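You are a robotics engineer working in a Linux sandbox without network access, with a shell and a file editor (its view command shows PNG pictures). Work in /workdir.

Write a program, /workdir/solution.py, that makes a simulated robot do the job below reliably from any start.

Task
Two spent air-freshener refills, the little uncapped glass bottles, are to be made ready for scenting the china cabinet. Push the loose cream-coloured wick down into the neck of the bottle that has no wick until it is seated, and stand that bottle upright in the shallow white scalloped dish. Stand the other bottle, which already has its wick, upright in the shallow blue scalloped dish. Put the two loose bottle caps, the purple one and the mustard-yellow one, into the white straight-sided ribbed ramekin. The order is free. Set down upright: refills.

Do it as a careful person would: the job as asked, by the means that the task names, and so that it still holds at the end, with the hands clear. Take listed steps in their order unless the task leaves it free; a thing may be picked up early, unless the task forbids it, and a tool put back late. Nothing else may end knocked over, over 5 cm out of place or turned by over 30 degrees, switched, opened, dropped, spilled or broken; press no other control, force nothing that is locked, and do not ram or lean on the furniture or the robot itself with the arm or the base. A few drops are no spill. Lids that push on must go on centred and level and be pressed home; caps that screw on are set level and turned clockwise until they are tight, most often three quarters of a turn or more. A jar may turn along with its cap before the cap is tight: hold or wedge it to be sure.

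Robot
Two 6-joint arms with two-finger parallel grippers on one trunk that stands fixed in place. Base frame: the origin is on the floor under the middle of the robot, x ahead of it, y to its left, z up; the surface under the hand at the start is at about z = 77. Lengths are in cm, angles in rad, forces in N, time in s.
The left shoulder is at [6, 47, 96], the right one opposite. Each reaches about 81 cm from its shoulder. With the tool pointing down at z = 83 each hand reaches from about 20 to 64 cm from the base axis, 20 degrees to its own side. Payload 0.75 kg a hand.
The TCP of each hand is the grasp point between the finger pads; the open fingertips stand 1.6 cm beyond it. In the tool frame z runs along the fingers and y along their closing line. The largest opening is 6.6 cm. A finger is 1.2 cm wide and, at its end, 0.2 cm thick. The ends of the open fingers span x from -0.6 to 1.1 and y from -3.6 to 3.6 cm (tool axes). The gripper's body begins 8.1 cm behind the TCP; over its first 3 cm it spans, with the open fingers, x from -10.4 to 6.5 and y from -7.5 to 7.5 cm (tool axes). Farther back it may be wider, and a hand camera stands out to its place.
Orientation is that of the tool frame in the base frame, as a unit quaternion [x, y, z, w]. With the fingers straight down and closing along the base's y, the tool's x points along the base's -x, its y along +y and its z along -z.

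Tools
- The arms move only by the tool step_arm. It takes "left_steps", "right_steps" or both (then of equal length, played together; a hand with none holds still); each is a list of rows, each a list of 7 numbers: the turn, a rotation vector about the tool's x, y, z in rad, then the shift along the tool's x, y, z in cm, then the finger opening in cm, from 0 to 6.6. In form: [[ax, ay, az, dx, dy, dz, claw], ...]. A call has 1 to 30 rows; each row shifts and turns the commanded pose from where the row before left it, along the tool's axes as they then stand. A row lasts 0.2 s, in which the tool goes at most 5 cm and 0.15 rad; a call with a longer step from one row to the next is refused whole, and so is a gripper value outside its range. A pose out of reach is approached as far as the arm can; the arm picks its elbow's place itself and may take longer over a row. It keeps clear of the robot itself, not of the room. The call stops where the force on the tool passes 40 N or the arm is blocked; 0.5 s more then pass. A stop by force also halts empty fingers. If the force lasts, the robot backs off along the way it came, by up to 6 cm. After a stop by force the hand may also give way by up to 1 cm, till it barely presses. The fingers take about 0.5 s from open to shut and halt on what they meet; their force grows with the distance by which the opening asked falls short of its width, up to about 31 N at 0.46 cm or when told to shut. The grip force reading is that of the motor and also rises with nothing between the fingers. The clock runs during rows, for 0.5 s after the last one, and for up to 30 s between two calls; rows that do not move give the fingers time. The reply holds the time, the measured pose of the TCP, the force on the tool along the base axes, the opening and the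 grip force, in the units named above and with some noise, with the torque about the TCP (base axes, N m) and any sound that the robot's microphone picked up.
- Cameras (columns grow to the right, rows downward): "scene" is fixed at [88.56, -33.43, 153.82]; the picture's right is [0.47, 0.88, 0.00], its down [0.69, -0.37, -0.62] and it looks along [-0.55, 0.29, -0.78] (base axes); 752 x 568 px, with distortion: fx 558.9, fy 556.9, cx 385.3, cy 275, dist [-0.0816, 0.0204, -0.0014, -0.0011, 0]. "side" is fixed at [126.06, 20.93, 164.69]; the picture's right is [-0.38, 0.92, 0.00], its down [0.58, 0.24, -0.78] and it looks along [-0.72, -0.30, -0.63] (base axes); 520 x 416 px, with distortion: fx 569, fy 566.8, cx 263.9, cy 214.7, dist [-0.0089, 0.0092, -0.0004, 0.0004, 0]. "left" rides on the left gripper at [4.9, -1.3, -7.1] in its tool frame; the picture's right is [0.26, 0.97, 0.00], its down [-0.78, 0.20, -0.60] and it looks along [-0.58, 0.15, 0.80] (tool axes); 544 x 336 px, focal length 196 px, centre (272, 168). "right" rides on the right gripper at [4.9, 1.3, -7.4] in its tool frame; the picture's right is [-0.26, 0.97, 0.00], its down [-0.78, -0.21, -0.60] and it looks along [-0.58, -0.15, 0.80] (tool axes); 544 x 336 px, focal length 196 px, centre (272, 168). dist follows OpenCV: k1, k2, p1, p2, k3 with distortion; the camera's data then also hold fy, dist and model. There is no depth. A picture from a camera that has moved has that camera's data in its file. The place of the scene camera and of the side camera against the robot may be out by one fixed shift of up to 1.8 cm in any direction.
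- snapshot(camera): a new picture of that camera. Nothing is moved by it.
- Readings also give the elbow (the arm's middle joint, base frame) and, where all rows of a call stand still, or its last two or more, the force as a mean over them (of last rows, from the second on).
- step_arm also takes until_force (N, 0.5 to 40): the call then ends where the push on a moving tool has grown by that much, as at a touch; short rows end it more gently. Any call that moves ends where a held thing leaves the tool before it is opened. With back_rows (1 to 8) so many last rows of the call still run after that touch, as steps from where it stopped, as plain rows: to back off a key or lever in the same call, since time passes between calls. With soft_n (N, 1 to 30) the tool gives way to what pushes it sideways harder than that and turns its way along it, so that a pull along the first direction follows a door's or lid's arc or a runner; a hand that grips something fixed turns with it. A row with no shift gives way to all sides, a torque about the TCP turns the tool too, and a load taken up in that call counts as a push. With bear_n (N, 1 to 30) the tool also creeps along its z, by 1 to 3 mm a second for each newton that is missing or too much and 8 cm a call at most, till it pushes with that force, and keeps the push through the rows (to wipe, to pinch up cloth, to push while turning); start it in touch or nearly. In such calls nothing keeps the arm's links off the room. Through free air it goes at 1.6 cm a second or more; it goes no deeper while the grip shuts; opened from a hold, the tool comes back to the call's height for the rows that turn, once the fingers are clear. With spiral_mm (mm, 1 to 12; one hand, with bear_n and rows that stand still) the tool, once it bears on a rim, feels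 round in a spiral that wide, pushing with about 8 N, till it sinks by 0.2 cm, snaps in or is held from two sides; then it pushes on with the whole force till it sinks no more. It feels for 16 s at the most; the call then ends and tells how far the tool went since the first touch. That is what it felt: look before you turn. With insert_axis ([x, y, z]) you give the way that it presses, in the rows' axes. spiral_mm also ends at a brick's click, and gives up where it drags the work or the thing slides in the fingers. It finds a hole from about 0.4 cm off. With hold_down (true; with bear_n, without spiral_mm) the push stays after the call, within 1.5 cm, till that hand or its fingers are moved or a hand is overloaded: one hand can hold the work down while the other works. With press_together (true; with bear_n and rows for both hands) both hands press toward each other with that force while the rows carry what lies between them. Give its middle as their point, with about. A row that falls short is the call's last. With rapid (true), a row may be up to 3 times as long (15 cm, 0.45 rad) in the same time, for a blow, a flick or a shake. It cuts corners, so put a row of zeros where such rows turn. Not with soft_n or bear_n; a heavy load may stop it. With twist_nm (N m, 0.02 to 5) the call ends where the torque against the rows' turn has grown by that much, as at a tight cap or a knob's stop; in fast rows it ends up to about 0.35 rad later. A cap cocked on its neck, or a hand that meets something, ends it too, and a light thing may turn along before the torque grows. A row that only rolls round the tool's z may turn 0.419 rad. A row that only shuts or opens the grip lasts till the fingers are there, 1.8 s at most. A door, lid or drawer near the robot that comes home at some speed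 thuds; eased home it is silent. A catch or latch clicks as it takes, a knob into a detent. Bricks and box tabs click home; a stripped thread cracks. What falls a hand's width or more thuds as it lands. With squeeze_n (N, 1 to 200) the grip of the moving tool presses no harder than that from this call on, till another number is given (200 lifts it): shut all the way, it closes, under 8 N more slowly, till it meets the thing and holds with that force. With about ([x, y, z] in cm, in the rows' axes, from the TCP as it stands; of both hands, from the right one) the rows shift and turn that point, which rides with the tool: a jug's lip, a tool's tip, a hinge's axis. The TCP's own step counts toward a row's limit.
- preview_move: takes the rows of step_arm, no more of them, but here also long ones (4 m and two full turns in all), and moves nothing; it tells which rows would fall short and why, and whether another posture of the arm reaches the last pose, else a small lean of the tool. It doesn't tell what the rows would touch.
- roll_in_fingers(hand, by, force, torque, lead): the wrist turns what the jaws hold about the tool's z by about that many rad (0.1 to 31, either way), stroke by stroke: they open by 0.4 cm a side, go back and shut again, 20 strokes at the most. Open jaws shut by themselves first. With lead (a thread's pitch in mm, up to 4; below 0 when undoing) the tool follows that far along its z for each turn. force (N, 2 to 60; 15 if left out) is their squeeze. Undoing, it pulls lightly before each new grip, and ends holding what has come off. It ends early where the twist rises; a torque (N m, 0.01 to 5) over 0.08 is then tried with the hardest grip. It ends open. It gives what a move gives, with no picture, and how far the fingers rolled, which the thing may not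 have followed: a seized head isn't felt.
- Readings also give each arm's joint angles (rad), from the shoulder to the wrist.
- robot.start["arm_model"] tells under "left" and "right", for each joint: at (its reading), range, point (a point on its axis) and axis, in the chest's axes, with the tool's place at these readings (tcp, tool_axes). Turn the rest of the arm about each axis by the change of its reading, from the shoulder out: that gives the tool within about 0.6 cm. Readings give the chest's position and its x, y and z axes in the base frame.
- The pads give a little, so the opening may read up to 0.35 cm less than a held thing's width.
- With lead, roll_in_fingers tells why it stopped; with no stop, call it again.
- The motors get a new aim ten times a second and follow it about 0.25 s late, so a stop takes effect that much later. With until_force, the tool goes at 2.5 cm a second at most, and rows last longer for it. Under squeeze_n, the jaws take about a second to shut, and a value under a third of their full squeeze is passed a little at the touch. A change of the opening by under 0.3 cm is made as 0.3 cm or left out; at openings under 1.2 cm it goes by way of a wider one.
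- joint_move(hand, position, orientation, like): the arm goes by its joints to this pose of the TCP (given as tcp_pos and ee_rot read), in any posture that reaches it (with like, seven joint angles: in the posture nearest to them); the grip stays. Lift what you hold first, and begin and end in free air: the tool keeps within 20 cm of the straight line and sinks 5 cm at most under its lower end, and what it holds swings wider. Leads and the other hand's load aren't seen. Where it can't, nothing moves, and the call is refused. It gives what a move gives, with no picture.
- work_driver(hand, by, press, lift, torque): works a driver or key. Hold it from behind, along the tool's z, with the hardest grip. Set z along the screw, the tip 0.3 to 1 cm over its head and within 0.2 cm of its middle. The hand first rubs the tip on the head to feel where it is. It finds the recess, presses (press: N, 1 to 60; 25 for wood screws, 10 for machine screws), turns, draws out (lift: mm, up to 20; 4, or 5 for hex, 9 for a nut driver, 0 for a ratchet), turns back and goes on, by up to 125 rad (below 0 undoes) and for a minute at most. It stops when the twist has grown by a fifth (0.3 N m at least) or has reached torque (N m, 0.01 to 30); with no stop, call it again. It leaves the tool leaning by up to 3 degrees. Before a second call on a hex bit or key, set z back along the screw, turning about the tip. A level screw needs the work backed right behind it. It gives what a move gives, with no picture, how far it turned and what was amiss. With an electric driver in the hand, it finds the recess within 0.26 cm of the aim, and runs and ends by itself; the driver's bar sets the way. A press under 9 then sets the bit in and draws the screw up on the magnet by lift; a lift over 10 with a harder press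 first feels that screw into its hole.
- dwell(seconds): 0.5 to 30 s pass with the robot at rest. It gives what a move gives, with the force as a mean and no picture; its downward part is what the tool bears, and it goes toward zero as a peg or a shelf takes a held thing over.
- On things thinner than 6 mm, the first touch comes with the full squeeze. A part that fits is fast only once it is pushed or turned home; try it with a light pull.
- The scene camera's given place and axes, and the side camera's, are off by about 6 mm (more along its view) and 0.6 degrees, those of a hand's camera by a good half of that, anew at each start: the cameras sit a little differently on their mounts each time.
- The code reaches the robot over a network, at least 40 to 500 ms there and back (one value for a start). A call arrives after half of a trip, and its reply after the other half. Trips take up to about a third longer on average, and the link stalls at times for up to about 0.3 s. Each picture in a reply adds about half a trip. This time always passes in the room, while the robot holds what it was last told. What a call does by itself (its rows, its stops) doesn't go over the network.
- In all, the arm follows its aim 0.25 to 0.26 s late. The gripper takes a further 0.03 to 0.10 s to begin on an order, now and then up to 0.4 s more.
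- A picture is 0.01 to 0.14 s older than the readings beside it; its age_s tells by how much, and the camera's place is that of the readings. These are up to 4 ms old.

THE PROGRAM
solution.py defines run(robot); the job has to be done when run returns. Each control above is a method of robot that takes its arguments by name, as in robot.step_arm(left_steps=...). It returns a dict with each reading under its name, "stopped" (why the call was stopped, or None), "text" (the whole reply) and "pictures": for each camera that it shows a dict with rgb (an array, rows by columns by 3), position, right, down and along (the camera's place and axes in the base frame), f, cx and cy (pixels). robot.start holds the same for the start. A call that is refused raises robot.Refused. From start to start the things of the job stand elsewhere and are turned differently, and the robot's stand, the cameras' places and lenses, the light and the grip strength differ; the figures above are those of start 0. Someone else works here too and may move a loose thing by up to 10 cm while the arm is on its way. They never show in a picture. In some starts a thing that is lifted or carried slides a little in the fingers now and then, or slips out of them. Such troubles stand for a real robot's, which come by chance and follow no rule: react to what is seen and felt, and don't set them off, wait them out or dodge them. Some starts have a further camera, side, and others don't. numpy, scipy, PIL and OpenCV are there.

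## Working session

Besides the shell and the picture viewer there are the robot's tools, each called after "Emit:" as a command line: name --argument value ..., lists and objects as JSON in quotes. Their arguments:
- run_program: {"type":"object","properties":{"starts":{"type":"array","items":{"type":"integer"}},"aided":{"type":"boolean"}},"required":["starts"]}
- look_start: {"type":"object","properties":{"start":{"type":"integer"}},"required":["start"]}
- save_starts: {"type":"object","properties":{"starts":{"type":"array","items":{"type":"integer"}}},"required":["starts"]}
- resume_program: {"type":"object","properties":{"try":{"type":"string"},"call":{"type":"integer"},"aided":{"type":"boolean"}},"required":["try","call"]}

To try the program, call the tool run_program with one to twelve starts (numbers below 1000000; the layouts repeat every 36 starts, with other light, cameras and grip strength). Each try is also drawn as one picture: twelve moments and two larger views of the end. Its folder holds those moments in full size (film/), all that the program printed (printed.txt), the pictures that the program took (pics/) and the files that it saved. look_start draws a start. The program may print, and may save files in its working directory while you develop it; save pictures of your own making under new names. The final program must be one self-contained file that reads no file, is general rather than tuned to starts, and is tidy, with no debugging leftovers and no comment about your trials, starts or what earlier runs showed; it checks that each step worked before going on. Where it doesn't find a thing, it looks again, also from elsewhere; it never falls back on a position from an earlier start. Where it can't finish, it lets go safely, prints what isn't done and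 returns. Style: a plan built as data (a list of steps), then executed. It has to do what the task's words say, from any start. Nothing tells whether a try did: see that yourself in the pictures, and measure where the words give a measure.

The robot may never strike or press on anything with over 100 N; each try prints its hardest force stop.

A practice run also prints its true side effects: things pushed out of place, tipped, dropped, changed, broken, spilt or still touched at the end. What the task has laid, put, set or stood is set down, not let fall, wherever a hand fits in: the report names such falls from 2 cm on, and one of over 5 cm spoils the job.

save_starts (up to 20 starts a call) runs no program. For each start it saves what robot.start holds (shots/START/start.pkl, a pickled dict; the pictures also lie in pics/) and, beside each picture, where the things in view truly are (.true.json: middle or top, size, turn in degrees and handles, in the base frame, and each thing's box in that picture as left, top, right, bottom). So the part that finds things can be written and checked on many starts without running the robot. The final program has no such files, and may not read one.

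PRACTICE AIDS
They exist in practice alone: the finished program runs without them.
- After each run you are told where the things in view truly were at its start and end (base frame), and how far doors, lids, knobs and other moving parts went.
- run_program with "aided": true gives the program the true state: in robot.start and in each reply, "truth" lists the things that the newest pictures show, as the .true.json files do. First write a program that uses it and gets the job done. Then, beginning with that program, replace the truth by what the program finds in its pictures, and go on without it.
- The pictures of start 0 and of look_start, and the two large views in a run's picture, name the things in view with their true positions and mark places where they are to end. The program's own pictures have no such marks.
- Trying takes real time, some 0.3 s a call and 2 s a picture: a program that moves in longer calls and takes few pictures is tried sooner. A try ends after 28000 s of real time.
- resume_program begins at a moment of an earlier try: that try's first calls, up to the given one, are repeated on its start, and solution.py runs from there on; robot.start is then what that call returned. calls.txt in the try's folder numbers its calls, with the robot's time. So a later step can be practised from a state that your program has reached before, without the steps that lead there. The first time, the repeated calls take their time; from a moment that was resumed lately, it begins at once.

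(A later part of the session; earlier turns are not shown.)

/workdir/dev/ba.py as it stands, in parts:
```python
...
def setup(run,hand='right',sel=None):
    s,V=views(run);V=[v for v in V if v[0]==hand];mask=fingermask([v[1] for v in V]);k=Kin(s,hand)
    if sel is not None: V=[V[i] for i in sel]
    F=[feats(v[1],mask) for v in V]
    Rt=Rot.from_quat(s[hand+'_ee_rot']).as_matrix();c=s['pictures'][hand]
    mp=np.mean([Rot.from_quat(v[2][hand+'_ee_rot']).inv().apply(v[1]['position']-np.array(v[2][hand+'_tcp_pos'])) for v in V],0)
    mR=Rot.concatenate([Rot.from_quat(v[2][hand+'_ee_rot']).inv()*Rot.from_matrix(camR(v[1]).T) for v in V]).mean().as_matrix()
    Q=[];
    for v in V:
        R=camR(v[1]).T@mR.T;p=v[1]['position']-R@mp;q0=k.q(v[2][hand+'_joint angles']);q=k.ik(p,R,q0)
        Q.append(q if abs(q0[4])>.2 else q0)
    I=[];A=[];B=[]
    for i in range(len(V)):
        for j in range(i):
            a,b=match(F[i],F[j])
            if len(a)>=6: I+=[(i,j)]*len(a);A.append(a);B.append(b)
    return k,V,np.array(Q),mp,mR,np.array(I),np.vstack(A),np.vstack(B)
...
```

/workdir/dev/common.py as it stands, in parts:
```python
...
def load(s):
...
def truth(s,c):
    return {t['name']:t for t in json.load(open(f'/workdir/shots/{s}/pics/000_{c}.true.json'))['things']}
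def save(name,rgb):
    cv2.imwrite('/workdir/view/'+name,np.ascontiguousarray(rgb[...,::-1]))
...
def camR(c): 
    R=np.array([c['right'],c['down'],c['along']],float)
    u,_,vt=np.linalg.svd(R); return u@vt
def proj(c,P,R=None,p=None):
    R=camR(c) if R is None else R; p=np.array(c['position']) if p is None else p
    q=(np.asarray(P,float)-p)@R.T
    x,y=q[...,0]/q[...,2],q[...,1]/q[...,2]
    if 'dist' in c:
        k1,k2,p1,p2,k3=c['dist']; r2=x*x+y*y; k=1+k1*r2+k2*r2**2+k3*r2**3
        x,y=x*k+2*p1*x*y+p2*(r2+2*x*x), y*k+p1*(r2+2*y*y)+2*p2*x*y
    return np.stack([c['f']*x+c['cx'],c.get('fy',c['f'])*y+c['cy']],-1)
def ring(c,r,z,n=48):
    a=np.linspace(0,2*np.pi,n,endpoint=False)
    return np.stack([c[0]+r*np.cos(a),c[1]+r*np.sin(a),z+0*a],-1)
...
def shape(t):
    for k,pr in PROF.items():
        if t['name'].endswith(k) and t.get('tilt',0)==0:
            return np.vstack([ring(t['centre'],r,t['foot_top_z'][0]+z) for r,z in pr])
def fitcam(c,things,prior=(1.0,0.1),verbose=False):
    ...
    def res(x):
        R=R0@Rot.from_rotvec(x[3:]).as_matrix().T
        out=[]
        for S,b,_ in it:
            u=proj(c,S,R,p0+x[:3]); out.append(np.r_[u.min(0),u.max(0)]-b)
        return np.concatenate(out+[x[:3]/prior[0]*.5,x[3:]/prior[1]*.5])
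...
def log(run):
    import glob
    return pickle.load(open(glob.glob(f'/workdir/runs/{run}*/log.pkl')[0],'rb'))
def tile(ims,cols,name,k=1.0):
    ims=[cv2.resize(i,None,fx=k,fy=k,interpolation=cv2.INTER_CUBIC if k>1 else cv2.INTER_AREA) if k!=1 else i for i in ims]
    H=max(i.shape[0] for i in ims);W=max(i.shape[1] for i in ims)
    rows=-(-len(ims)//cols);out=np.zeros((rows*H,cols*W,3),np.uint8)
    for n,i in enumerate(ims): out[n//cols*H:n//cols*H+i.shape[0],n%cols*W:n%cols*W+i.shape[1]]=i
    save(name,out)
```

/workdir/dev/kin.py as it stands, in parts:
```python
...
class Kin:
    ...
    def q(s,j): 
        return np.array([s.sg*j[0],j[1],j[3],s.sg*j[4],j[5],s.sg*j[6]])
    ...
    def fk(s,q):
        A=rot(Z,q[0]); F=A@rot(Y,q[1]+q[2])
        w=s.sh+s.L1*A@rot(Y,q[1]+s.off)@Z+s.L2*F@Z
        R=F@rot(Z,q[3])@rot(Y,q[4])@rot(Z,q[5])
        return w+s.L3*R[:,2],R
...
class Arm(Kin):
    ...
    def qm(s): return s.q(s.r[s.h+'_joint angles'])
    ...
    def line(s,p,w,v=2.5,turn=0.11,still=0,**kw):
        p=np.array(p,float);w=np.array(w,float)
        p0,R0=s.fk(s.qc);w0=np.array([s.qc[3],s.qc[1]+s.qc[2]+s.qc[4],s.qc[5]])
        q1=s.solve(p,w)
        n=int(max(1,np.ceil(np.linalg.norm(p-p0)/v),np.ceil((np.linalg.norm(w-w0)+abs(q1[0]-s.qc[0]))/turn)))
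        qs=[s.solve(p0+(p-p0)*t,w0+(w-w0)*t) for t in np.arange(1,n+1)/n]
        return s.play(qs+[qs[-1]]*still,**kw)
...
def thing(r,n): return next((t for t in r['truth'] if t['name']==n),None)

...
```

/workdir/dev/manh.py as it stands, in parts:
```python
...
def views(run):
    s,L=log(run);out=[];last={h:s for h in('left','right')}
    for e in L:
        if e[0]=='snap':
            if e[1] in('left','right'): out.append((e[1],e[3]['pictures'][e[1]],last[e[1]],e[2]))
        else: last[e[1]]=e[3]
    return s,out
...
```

```bash
cd /workdir/dev; cat > crops.py <<'E'
from manh import *
def calibrated(run):
    s,V=views(run);V=[v for v in V if v[0]=='right'];x,(P,RR)=pickle.load(open(run+'.cam','rb'))
    out=[]
    for v,p,R in zip(V,P,RR):
        c=dict(v[1]);c['position']=p;c['right'],c['down'],c['along']=R.T;out.append(c)
    return {t['name']:t for t in s['truth']},out
def virtual(c,P,half,n=300):
    """view straight at P, upright"""
    a=np.array(P)-c['position'];d=np.linalg.norm(a);a/=d;r=np.cross(a,Z);r/=np.linalg.norm(r);dn=np.cross(a,r)
    g=np.linspace(-half,half,n);U,Vv=np.meshgrid(g,g)
    u=(proj(c,np.array(P)+U[...,None]*r+Vv[...,None]*dn)-.5).astype(np.float32)
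    return cv2.remap(c['rgb'],u[...,0],u[...,1],cv2.INTER_CUBIC),d
def best(name,half,dz=0,n=4):
    out=[]
    for run in ['006_start1','006_start2','006_start3','006_start7']:
        T,C=calibrated(run);P=np.array(T[name]['centre'])+[0,0,dz]
        for c in C:
            u=proj(c,P);d=np.linalg.norm(P-c['position']);m=half*196/d*.6
            if (P-c['position'])@c['along']>0 and 150<u[0]<400 and m<u[1]<130: out.append((d,virtual(c,P,half)[0]))
    out.sort(key=lambda t:t[0]);return [o[1] for o in out[:n]]
if __name__=='__main__':
    ims=best('vanilla refill bottle',4.5,1,5)+best('lavender refill bottle',4.5,1.5,5)+best('vanilla refill cap',3.5,0,3)+best('vanilla wick',5,0,2)+best('white scent dish',7,0,2)+best('ramekin',7,0,2)+best('blue scent dish',7,0,1)
    tile(ims,5,'a.png')
E
python3 crops.py
```

```text
(no output)
```

View /workdir/view/a.png

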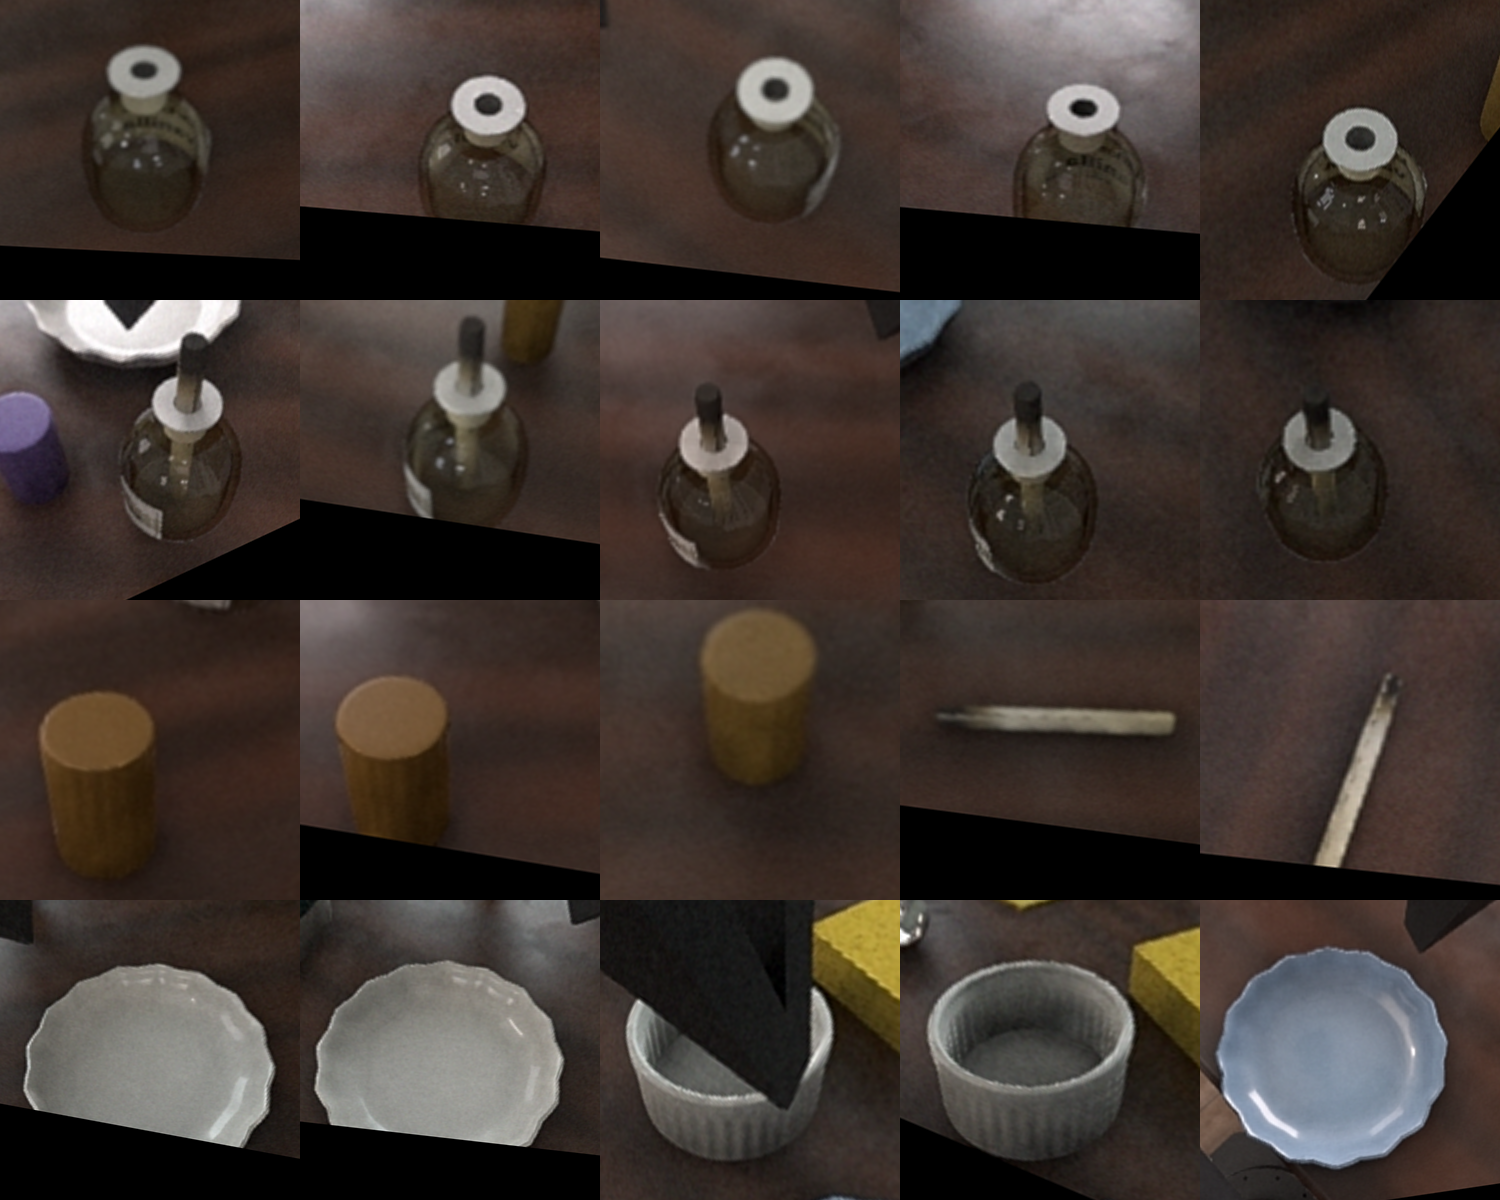

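```bash
cd /workdir/dev; cat > grip.py <<'E'
from crops import *
def ortho(c,p,R,n=520,half=15):
    P=p+R@[-1,0,-7]
    a=P-c['position'];a/=np.linalg.norm(a);dn=R[:,2]-a*(a@R[:,2]);dn/=np.linalg.norm(dn);r=np.cross(dn,a)
    g=np.linspace(-half,half,n);U,Vv=np.meshgrid(g,g)
    u=(proj(c,P+U[...,None]*r+Vv[...,None]*dn)-.5).astype(np.float32)
    im=cv2.remap(c['rgb'],u[...,0],u[...,1],cv2.INTER_CUBIC)
    im=(255*np.clip(im/130.,0,1)**.7).astype(np.uint8)
    for k in range(-14,15,2):
        x=int((k+half)/(2*half)*n);cv2.line(im,(x,0),(x,8 if k else 30),(255,0,0),1);cv2.line(im,(0,x),(8 if k else 30,x),(255,0,0),1)
    cv2.putText(im,str(np.round(a@R,2)),(10,n-10),0,.6,(255,255,0),1)
    return im
cand=[]
for s in range(40):
    d,T=load(s)
    for h in('left','right'):
        p=np.array(d[h+'_tcp_pos']);R=Rot.from_quat(d[h+'_ee_rot']).as_matrix()
        for cn in('scene','side'):
            if cn not in d['pictures']: continue
            c=d['pictures'][cn];u=proj(c,p+R@[0,0,-17]);H,W=c['rgb'].shape[:2]
            a=(p-c['position']);a=a/np.linalg.norm(a)@R
            if 50<u[0]<W-50 and u[1]>0: cand.append((a,c,p,R))
ims=[]
for key in (lambda t:-abs(t[0][1]),lambda t:-t[0][0]):
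    cand.sort(key=key);ims+=[ortho(*t[1:]) for t in cand[:3]]
tile(ims,3,'a.png')
E
python3 grip.py
```

```text
(no output)
```

View /workdir/view/a.png

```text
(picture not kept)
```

```bash
cd /workdir; ls . dev runs; cat dev/kin.py | sed -n 1,200p | wc -l
```

```text
.:
dev
pics
runs
shots
solution.py
start0
view

dev:
006_start1.cam
006_start2.cam
006_start3.cam
006_start7.cam
__pycache__
ba.py
common.py
crops.py
grip.py
kin.py
manh.py

runs:
003_start0
004_start0
004_start1
005_start1
006_start1
006_start2
006_start3
006_start7
88
```

```bash
cd /workdir/dev; df -h /workdir | tail -1; cat > lag.py <<'E'
from manh import *
for run in ['006_start1','006_start2','006_start3','006_start7']:
    s,L=log(run);rows=[];prev={};d={}
    mv=[]
    for e in L:
        if e[0]=='snap': continue
        k=Kin(s,e[1]);qm=k.q(e[3][e[1]+'_joint angles'])
        if e[0]=='jump':
            if e[1] in prev: d[e[1]]=e[2]-prev[e[1]]
            prev[e[1]]=e[2];pj=np.array(e[3][e[1]+'_tcp_pos'])
        else:
            p,R=k.fk(qm);w=p-k.L3*R[:,2];el=k.L1*np.sin(qm[1]+k.off);rw=np.hypot(*(w-k.sh)[:2]);rt=np.hypot(*(p-k.sh)[:2])
            rows.append(np.r_[d[e[1]],(qm-e[2])*1e3,el,rw,rt]);mv.append(np.linalg.norm(np.array(e[3][e[1]+'_tcp_pos'])-pj))
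    r=np.array(rows);print(run,'moved in dwell',np.percentile(mv,[50,90]))
    rg=(r[:,13]+r[:,14])/2
    for j,g in((0,None),(1,rg),(2,rg-r[:,12]),(3,None),(4,None),(5,None)):
        o=[]
        for sg in(1,-1):
            m=r[:,j]*sg>0.06;y=r[m,6+j]
            o.append('%+d: %.1f sd %.1f'%(sg,np.median(y),1.48*np.median(abs(y-np.median(y))))+('' if g is None else ' per cm %.2f sd %.1f'%(np.median(y/g[m]),np.std(y-g[m]*np.median(y/g[m])))))
        print('  ',j,o)
E
python3 lag.py
```

```text
/dev/vda        252G  1.8G   80G   3% /
006_start1 moved in dwell [0.08 0.14]
   0 ['+1: -1.5 sd 2.0', '-1: 2.2 sd 0.5']
   1 ['+1: 6.0 sd 2.2 per cm 0.12 sd 2.0', '-1: 31.2 sd 5.8 per cm 0.81 sd 1.4']
   2 ['+1: -0.7 sd 1.9 per cm -0.02 sd 1.6', '-1: 11.8 sd 2.4 per cm 0.38 sd 2.5']
   3 ['+1: -3.0 sd 3.6', '-1: 2.8 sd 7.2']
   4 ['+1: -1.6 sd 5.2', '-1: 7.2 sd 3.4']
   5 ['+1: -3.9 sd 4.4', '-1: 4.5 sd 5.3']
006_start2 moved in dwell [0.06 0.12]
   0 ['+1: -2.6 sd 1.6', '-1: 2.6 sd 1.0']
   1 ['+1: 5.8 sd 2.7 per cm 0.12 sd 1.8', '-1: 40.3 sd 5.8 per cm 0.87 sd 0.9']
   2 ['+1: -1.8 sd 1.2 per cm -0.06 sd 1.9', '-1: 13.1 sd 4.2 per cm 0.45 sd 3.5']
   3 ['+1: -4.7 sd 3.8', '-1: 4.1 sd 3.2']
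   4 ['+1: -3.3 sd 2.1', '-1: 6.7 sd 2.9']
   5 ['+1: -3.8 sd 4.6', '-1: 5.4 sd 4.5']
006_start3 moved in dwell [0.08 0.13]
   0 ['+1: -1.7 sd 1.4', '-1: 2.2 sd 1.1']
   1 ['+1: 4.5 sd 1.6 per cm 0.09 sd 1.6', '-1: 31.4 sd 9.8 per cm 0.84 sd 2.5']
   2 ['+1: -1.9 sd 2.2 per cm -0.06 sd 2.2', '-1: 12.5 sd 2.5 per cm 0.41 sd 3.7']
   3 ['+1: -4.4 sd 3.9', '-1: 3.2 sd 4.1']
   4 ['+1: -1.0 sd 2.1', '-1: 5.7 sd 2.2']
   5 ['+1: -2.4 sd 4.0', '-1: 6.0 sd 4.2']
006_start7 moved in dwell [0.05 0.16]
   0 ['+1: -2.7 sd 1.9', '-1: 1.4 sd 1.3']
   1 ['+1: 4.9 sd 3.0 per cm 0.09 sd 2.7', '-1: 30.9 sd 6.8 per cm 0.89 sd 1.9']
   2 ['+1: -1.2 sd 1.0 per cm -0.04 sd 1.4', '-1: 10.2 sd 4.2 per cm 0.36 sd 4.5']
   3 ['+1: -5.7 sd 4.5', '-1: 4.9 sd 5.1']
   4 ['+1: -5.4 sd 3.9', '-1: 8.2 sd 3.4']
   5 ['+1: -5.4 sd 4.0', '-1: 5.1 sd 2.8']
```

```bash
cd /workdir/dev; cat > colours.py <<'E'
from crops import *
from PIL import Image, ImageDraw
S={}
def add(k,c,P):
    u=proj(c,P);H,W=c['rgb'].shape[:2]
    ok=((P-c['position'])@c['along']>3)&(u[:,0]>2)&(u[:,0]<W-2)&(u[:,1]>2)&(u[:,1]<(H-2 if 'dist' in c else 125))
    u=u[ok].astype(int)
    if len(u): S.setdefault(k,[]).append(cv2.GaussianBlur(c['rgb'],(0,0),.8)[u[:,1],u[:,0]])
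rng=np.random.default_rng(0)
def collect(c,T):
    def at(n,r,z): return ring(T[n]['centre'],r,z,8)
    add('purple',c,np.r_[at('lavender refill cap',.3,81),at('lavender refill cap',.3,78.5)])
    add('yellow',c,np.r_[at('vanilla refill cap',.3,81),at('vanilla refill cap',.3,78.5)])
    add('blue',c,at('blue scent dish',3,78));add('white',c,at('white scent dish',3,78))
    add('wick',c,np.array(T['vanilla wick']['centre'])+np.linspace(-3,1,8)[:,None]*Y)
    add('body',c,at('vanilla refill bottle',.8,79.5))
    P=np.c_[rng.uniform(32,55,60),rng.uniform(-48,20,60),np.full(60,77)]
    far=np.min([np.linalg.norm(P-t['centre'],axis=1) for t in T.values()],0)>11
    add('table',c,P[far])
for s in range(40):
    d,T=load(s);c=dict(d['pictures']['scene']);x,r,n=fitcam(c,truth(s,'scene').values())
    R=camR(c)@Rot.from_rotvec(x[3:]).as_matrix().T;c['position']=c['position']+x[:3];c['right'],c['down'],c['along']=R;collect(c,T)
im=Image.new('RGB',(1400,700),'white');D=ImageDraw.Draw(im)
col=dict(purple='purple',yellow='orange',blue='blue',white='gray',wick='green',body='black',table='red')
for k in ['table','body','white','wick','blue','purple','yellow']:
    a=np.log(np.vstack(S[k]).astype(float)+4);u=a[:,0]-a[:,1];v=a[:,2]-a[:,1]
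    print(k,np.percentile(u,[2,50,98]),np.percentile(v,[2,50,98]),np.exp(np.percentile(a[:,1],[2,50,98])))
    for p,q,g in zip(u,v,a[:,1]):
        D.ellipse([300+p*500-1,350-q*260-1,300+p*500+1,350-q*260+1],fill=col[k]);D.ellipse([750+(g-2.5)*200-1,350-(q+p)*260-1,750+(g-2.5)*200+1,350-(q+p)*260+1],fill=col[k])
im.save('/workdir/view/a.png')
E
python3 colours.py 2>/dev/null
```

```text
table [0.11 0.26 0.39] [-0.25 -0.13  0.01] [40. 58. 99.]
body [0.03 0.14 0.24] [-0.37 -0.17 -0.03] [ 40.38  63.   174.13]
white [-0.08  0.02  0.07] [-0.11 -0.03  0.04] [143.   184.5  249.62]
wick [-0.03  0.05  0.11] [-0.2  -0.11 -0.03] [131.   165.   226.09]
blue [-0.18 -0.1  -0.04] [0.03 0.11 0.17] [121.38 155.5  212.86]
purple [0.07 0.16 0.23] [0.31 0.42 0.54] [ 45.78  78.   118.  ]
yellow [0.19 0.27 0.34] [-0.84 -0.58 -0.35] [ 55.55  85.   122.  ]
```

View /workdir/view/a.png

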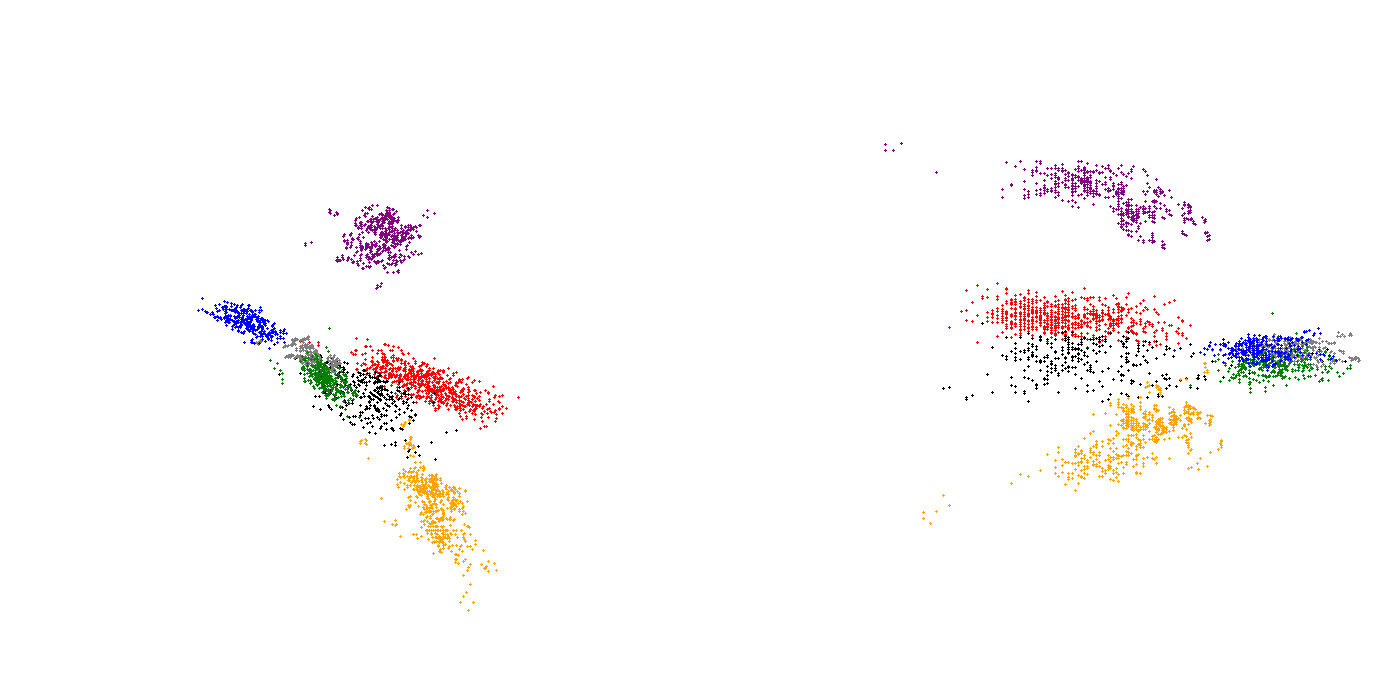

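```bash
cd /workdir/dev; cat > p1_vision.py <<'E'
"""Ready two air-freshener refills for the china cabinet and tidy their caps away.

Lengths are in cm and angles in rad, in the robot's base frame unless a name says otherwise.
"""
from dataclasses import dataclass, replace

import cv2
import numpy as np
from scipy.optimize import least_squares
from scipy.spatial.transform import Rotation

X, Y, Z = np.eye(3)
TABLE = 77.0
WORK_LOW, WORK_HIGH = np.array([15.0, -54.0]), np.array([86.0, 28.0])
WICK_LENGTH, WICK_RADIUS, WICK_PROUD = 8.0, 0.35, 2.4
COLLAR_RADIUS, HOLE_RADIUS = 1.1, 0.4


class Trouble(Exception):
    """A step did not go as intended."""


def unit(v):
    return v / np.maximum(np.linalg.norm(v, axis=-1, keepdims=True), 1e-9)


def dot(a, b):
    return np.sum(a * b, axis=-1, keepdims=True)


def flat(v):
    return v * [1, 1, 0]


def span(v):
    return np.linalg.norm(flat(v), axis=-1)


def heading(angle):
    return np.stack([np.cos(angle), np.sin(angle), np.zeros_like(angle)], -1)


def bearing(v):
    return float(np.arctan2(v[1], v[0]))


def turn(axis, angle):
    return cv2.Rodrigues(np.asarray(axis, float) * angle)[0]


def turn_vector(matrix):
    return Rotation.from_matrix(matrix).as_rotvec()


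def grid(low, high, step):
    """Points on the table between two corners."""
    x, y = np.meshgrid(np.arange(low[0], high[0], step), np.arange(low[1], high[1], step))
    return np.stack([x.ravel(), y.ravel(), np.full(x.size, TABLE)], 1)


# ---------------------------------------------------------------- the things

@dataclass(frozen=True)
class Kind:
    """A round thing: its size, and how its outline and inside look."""
    radius: float
    height: float
    colour: str
    outline: str
    floor: float = 0.0


KINDS = {
    "white dish": Kind(5.3, 2.0, "white", "rim", floor=0.7),
    "blue dish": Kind(5.3, 2.0, "blue", "rim", floor=0.7),
    "ramekin": Kind(4.4, 4.5, "grey", "can", floor=1.0),
    "purple cap": Kind(1.25, 4.0, "purple", "can"),
    "yellow cap": Kind(1.25, 4.0, "yellow", "can"),
    "bottle": Kind(2.05, 6.1, "white", "collar"),
    "wick": Kind(WICK_RADIUS, WICK_LENGTH, "cream", "rod"),
}


@dataclass
class Thing:
    """A thing as seen: the middle of its foot, and the direction from there to its top."""
    kind: str
    foot: np.ndarray
    axis: np.ndarray
    score: float = 0.0
    wicked: bool = False

    @property
    def upright(self):
        return self.axis[2] > 0.9

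    def at(self, height):
        return self.foot + self.axis * height

    @property
    def top(self):
        return self.at(KINDS[self.kind].height)

    @property
    def middle(self):
        return self.at(KINDS[self.kind].height / 2)


# ---------------------------------------------------------------- pictures

def ramp(value, low, high):
    return np.clip((value - low) / (high - low), 0, 1)


def chroma(rgb):
    """Brightness, red against green, and a violet-to-yellow measure on which the wood reads zero."""
    red, green, blue = np.moveaxis(np.log(rgb + 4), -1, 0)
    return rgb[..., 1:].mean(-1), red - green, blue - green + 0.55 * (red - green)


def likeness(colour, rgb):
    """How well pixels suit a colour, from 0 to 1."""
    light, warm, violet = chroma(rgb)
    cool = violet - 1.55 * warm
    if colour == "purple":
        return ramp(violet, 0.14, 0.26) * ramp(warm, -0.08, 0.0)
    if colour == "yellow":
        return ramp(-violet, 0.1, 0.24) * ramp(warm, 0.08, 0.16)
    if colour == "blue":
        return ramp(cool, 0.04, 0.12) * ramp(light, 60, 90)
    if colour == "cream":
        return ramp(light, 60, 90) * ramp(-warm, -0.24, -0.16) * ramp(-cool, -0.06, 0.0)
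    neutral = ramp(-cool, -0.13, -0.07) * ramp(-warm, -0.17, -0.11) * ramp(violet, -0.17, -0.11)
    return neutral * (ramp(light, 70, 100) if colour == "white" else ramp(light, 35, 60))


def contrast(colour, inside, outside):
    """How clearly a thing of this colour ends between two pixels; about 1 at a plain edge."""
    light_in, warm_in, violet_in = chroma(inside)
    light_out, warm_out, violet_out = chroma(outside)
    if colour == "purple":
        return (violet_in - violet_out) / 0.25
    if colour == "yellow":
        return (violet_out - violet_in) / 0.2
    lighter = (light_in - light_out) / (light_in + light_out + 20) / 0.22
    return lighter + (warm_out - warm_in) / 0.5 if colour == "blue" else lighter


class View:
    """A picture together with the place it was taken from."""

    def __init__(self, picture):
        self.rgb = np.asarray(picture["rgb"], np.float32)
        self.smooth = cv2.GaussianBlur(self.rgb, (0, 0), 0.7)
        self.hidden = np.zeros(self.rgb.shape[:2], np.uint8)
        self.position = np.array(picture["position"], float)
        self.axes = Rotation.from_matrix(
            np.array([picture[name] for name in ("right", "down", "along")], float).T).as_matrix()
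        self.focal = np.array([picture["f"], picture.get("fy", picture["f"])], float)
        self.centre = np.array([picture["cx"], picture["cy"]], float) - 0.5
        self.distortion = np.array(picture.get("dist", np.zeros(5)), float)

    def project(self, points):
        local = (points - self.position) @ self.axes
        depth = np.maximum(local[..., 2], 1e-3)
        x, y = np.clip(local[..., 0] / depth, -3, 3), np.clip(local[..., 1] / depth, -3, 3)
        if self.distortion.any():
            k1, k2, p1, p2, k3 = self.distortion
            r2 = np.minimum(x * x + y * y, 1.2)
            k = 1 + r2 * (k1 + r2 * (k2 + r2 * k3))
            x, y = (x * k + 2 * p1 * x * y + p2 * (r2 + 2 * x * x),
                    y * k + 2 * p2 * x * y + p1 * (r2 + 2 * y * y))
        return np.stack([x, y], -1) * self.focal + self.centre

    def pixel_size(self, points):
        return np.linalg.norm(points - self.position, axis=-1, keepdims=True) / self.focal[0]

    def sample(self, points, sharp=False):
        """The colours at these points, and which of them the picture shows."""
        image = self.rgb if sharp else self.smooth
        rows, columns = self.hidden.shape
        u, v = np.moveaxis(self.project(points), -1, 0)
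        seen = (u > 0) & (v > 0) & (u < columns - 1) & (v < rows - 1)
        u, v = np.where(seen, u, 0), np.where(seen, v, 0)
        i, j = v.astype(int), u.astype(int)
        a, b = (v - i)[..., None].astype(np.float32), (u - j)[..., None].astype(np.float32)
        rgb = ((image[i, j] * (1 - b) + image[i, j + 1] * b) * (1 - a)
               + (image[i + 1, j] * (1 - b) + image[i + 1, j + 1] * b) * a)
        return rgb, seen & (self.hidden[i, j] == 0)

    def hide(self, points, margin=3):
        """Mark the convex body with these corners as blocking the view."""
        points = points[(points - self.position) @ self.axes[:, 2] > 0.3]
        if len(points) > 2:
            hull = cv2.convexHull(self.project(points).astype(np.int32))
            cv2.fillConvexPoly(self.hidden, hull, 1)
            cv2.polylines(self.hidden, [hull], True, 1, 2 * margin)


# ---------------------------------------------------------------- finding things in pictures

def seen_mean(values, seen, least):
    """The mean over what is seen, pulled toward zero where less than a share of it is."""
    return (values * seen).sum(-1) / np.maximum(seen.sum(-1), least * seen.shape[-1])


def sketch(view, kind, foot, axis):
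    """For each pose: points on the outline, its direction there, and points on the body."""
    foot, axis = foot[:, None], axis[:, None]
    top = foot + axis * kind.height
    sight = view.position - (foot + top) / 2
    near = unit(sight - axis * dot(sight, axis) + 1e-6 * X)
    side = np.cross(axis, near)

    def spokes(angles):
        return near * np.cos(angles)[:, None] + side * np.sin(angles)[:, None]

    def lengthwise(shares):
        return foot + axis * kind.height * np.asarray(shares)[:, None]

    if kind.outline in ("rim", "collar"):
        radius = kind.radius if kind.outline == "rim" else COLLAR_RADIUS
        out = spokes(np.linspace(0, 2 * np.pi, 32, endpoint=False))
        return top + radius * out, np.cross(axis, out), top + 0.7 * radius * out[:, 1::2]
    shares = np.linspace(0.1, 0.9, 5) if kind.outline == "can" else np.linspace(0.03, 0.68, 9)
    points = [lengthwise(shares) + sign * kind.radius * side for sign in (1, -1)]
    along = [np.broadcast_to(axis, points[0].shape)] * 2
    ends = [(foot, -axis), (top, axis)] if kind.outline == "can" else [(foot, -axis)]
    for centre, face in ends:
        out = spokes(np.linspace(-1.4, 1.4, 9) if kind.outline == "can" else np.linspace(-0.5, 0.5, 3))
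        out = -out * np.sign(dot(view.position - centre, face))
        points.append(centre + kind.radius * out)
        along.append(np.cross(axis, out))
    body = [lengthwise(shares) + k * kind.radius * side for k in ((-0.6, 0, 0.6) if kind.outline == "can" else (0,))]
    return np.concatenate(points, 1), np.concatenate(along, 1), np.concatenate(body, 1)


def support(view, name, foot, axis, slack=0.0, firm=1.0):
    """How well the picture bears out a thing in each of these poses, from 0 to 1."""
    kind = KINDS[name]
    points, along, body = sketch(view, kind, foot, axis)
    outward = unit(np.cross(along, points - view.position))
    outward *= np.sign(dot(outward, points - body.mean(1, keepdims=True)))
    reach = np.maximum(1.2 * view.pixel_size(points), max(slack, 0.05 * kind.radius))
    inside, seen_in = view.sample(points - outward * np.minimum(reach, 0.8 * kind.radius))
    outside, seen_out = view.sample(points + outward * reach)
    edges = seen_mean(np.tanh(firm * contrast(kind.colour, inside, outside)), seen_in & seen_out, 0.75)
    rgb, seen = view.sample(body)
    return np.maximum(edges, 0) * np.sqrt(ramp(seen_mean(likeness(kind.colour, rgb), seen, 0.5), 0.1, 0.7))


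def refine(view, thing, height_doubt=0.0):
    """Shift a thing, and turn it if it lies, until its outline sits best in the picture."""
    anchor = 0.0 if thing.upright else KINDS[thing.kind].height / 2
    centre, yaw, rise = thing.at(anchor), bearing(thing.axis), 0.0
    ray = thing.top - view.position if thing.upright else thing.middle - view.position
    ray = unit(ray) if height_doubt else 0 * ray
    ticks = (-1.0, 0.0, 1.0)
    moves = np.array([(a, b, c, d) for a in ticks for b in ticks for c in (ticks if height_doubt else (0,))
                      for d in ((0,) if thing.upright else ticks)])
    for step in (0.3, 0.3, 0.15, 0.15, 0.15, 0.08, 0.08, 0.04, 0.04, 0.02):
        shift = step * (flat(moves[:, :3]) + 2 * moves[:, 2:3] * ray)
        yaws = yaw + step * moves[:, 3] / max(anchor, 1)
        axes = np.tile(thing.axis, (len(moves), 1)) if thing.upright else heading(yaws)
        scores = support(view, thing.kind, centre + shift - anchor * axes, axes, step, firm=0.4)
        if height_doubt:
            scores = scores - 0.004 * ((rise + shift[:, 2]) / height_doubt) ** 2
        best = scores.argmax()
        centre, yaw, rise, axis = centre + shift[best], yaws[best], rise + shift[best, 2], axes[best]
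    foot = centre - anchor * axis
    return replace(thing, foot=foot, axis=axis, score=float(support(view, thing.kind, foot[None], axis[None], firm=1.5)[0]))


def search(view, name, low, high, lying=False, level=TABLE, most=4, height_doubt=0.0):
    """The likeliest places for a thing of this kind between two corners, best first."""
    kind = KINDS[name]
    step = 0.5 if kind.radius > 3 else 0.25
    spots = grid(low, high, step) + Z * (level - TABLE + (kind.radius if lying else 0))
    probes = (Z[None] * 0 if lying else Z[None] * kind.height / 2 if kind.outline == "can"
              else Z * kind.height + heading(np.arange(5) * 1.257) * (3.5 if kind.outline == "rim" else 0.75))
    rgb, seen = view.sample(spots[:, None] + probes)
    spots = spots[seen_mean(likeness(kind.colour, rgb), seen, 0.5) > 0.35]
    if lying:
        count, sweep, anchor = (36, 2 * np.pi, 0.35) if kind.outline == "rod" else (12, np.pi, 0.5)
        rgb, seen = view.sample(spots[:, None] + heading(np.arange(8) * np.pi / 4) * (kind.radius + 1.6))
        spots = spots[(likeness(kind.colour, rgb) * seen).mean(1) < 0.9]
        axes = np.tile(heading(np.arange(count) * sweep / count), (len(spots), 1))
        feet = np.repeat(spots, count, 0) - axes * kind.height * anchor
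        rgb, seen = view.sample(feet[:, None] + axes[:, None] * kind.height * np.array([[0.1], [0.25], [0.5], [0.62]]))
        keep = seen_mean(likeness(kind.colour, rgb), seen, 0.5) > 0.6
        feet, axes = feet[keep], axes[keep]
    else:
        feet, axes = spots, np.tile(Z, (len(spots), 1))
    scores = np.concatenate([np.zeros(0)] + [support(view, name, feet[i:i + 4000], axes[i:i + 4000], step)
                                             for i in range(0, len(feet), 4000)])
    middles, found = feet + axes * kind.height / 2, []
    while len(found) < most and len(scores) and scores.max() > 0.25:
        best = scores.argmax()
        found.append(refine(view, Thing(name, feet[best], axes[best]), height_doubt))
        scores[span(middles - middles[best]) < max(kind.radius * 1.5, kind.height / 2 if lying else 0)] = 0
    return sorted(found, key=lambda thing: -thing.score)
E
cat > t_scene.py <<'E'
import sys,time
from common import *
from p1_vision import *
NAMES={'white dish':['white scent dish'],'blue dish':['blue scent dish'],'ramekin':['ramekin'],'purple cap':['lavender refill cap'],'yellow cap':['vanilla refill cap'],'bottle':['vanilla refill bottle','lavender refill bottle'],'wick':['vanilla wick']}
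cam=sys.argv[1];res={k:[] for k in NAMES};tm={k:0 for k in NAMES}
for s in range(40):
    d,T=load(s)
    if cam not in d['pictures']: continue
    v=View(d['pictures'][cam])
    for k,ns in NAMES.items():
        t=time.time();F=search(v,k,WORK_LOW,WORK_HIGH,lying=k=='wick',most=5);tm[k]+=time.time()-t
        good=[max([f.score for f in F if span(f.middle-T[n]['centre'])<3.5],default=0) for n in ns]
        bad=[f for f in F if all(span(f.middle-T[n]['centre'])>3.5 for n in ns)]
        res[k].append((s,min(good),bad[0].score if bad else 0,np.round(bad[0].middle[:2]) if bad else None))
for k,r in res.items():
    print(k,'t %.2f'%(tm[k]/len(r)),'lowest true',[(a[0],round(a[1],2)) for a in sorted(r,key=lambda a:a[1])[:5]],'\n    highest false',[(a[0],round(a[2],2),a[3].tolist()) for a in sorted(r,key=lambda a:-a[2])[:5] if a[2]])
E
python3 t_scene.py scene
```

```text
white dish t 0.10 lowest true [(25, 0.56), (20, 0.83), (30, 0.84), (4, 0.88), (12, 0.88)] 
    highest false [(22, 0.7, [54.0, 3.0]), (19, 0.68, [52.0, -2.0]), (9, 0.68, [56.0, 1.0]), (20, 0.67, [50.0, 4.0]), (21, 0.66, [58.0, 2.0])]
blue dish t 0.05 lowest true [(4, 0.59), (10, 0.6), (25, 0.6), (20, 0.72), (38, 0.82)] 
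    highest false [(20, 0.99, [64.0, -5.0]), (13, 0.98, [70.0, -3.0]), (31, 0.96, [66.0, -3.0]), (36, 0.94, [65.0, -3.0]), (25, 0.92, [50.0, -16.0])]
ramekin t 0.10 lowest true [(25, 0.53), (20, 0.61), (32, 0.79), (0, 0.83), (37, 0.84)] 
    highest false [(39, 0.65, [62.0, -26.0]), (7, 0.64, [63.0, -21.0]), (31, 0.63, [81.0, -15.0]), (29, 0.63, [77.0, -44.0]), (1, 0.63, [64.0, -22.0])]
purple cap t 0.04 lowest true [(39, 0.76), (35, 0.78), (20, 0.82), (30, 0.83), (7, 0.85)] 
    highest false [(32, 0.4, [29.0, 7.0])]
yellow cap t 0.08 lowest true [(12, 0.86), (39, 0.88), (20, 0.89), (38, 0.89), (22, 0.9)] 
    highest false [(32, 0.64, [67.0, 15.0]), (5, 0.62, [65.0, 7.0]), (39, 0.61, [61.0, 5.0]), (9, 0.61, [65.0, 6.0]), (35, 0.61, [67.0, 14.0])]
bottle t 0.26 lowest true [(25, 0.79), (3, 0.85), (30, 0.86), (2, 0.88), (19, 0.9)] 
    highest false [(3, 0.93, [81.0, -12.0]), (6, 0.91, [51.0, -11.0]), (32, 0.89, [55.0, 20.0]), (28, 0.87, [50.0, -24.0]), (26, 0.87, [45.0, -12.0])]
wick t 2.48 lowest true [(10, 0.84), (39, 0.93), (35, 0.98), (30, 0.98), (17, 0.98)] 
    highest false [(27, 0.95, [43.0, -24.0]), (12, 0.91, [76.0, 5.0]), (19, 0.88, [76.0, 12.0]), (30, 0.88, [78.0, 12.0]), (9, 0.87, [79.0, 11.0])]
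```

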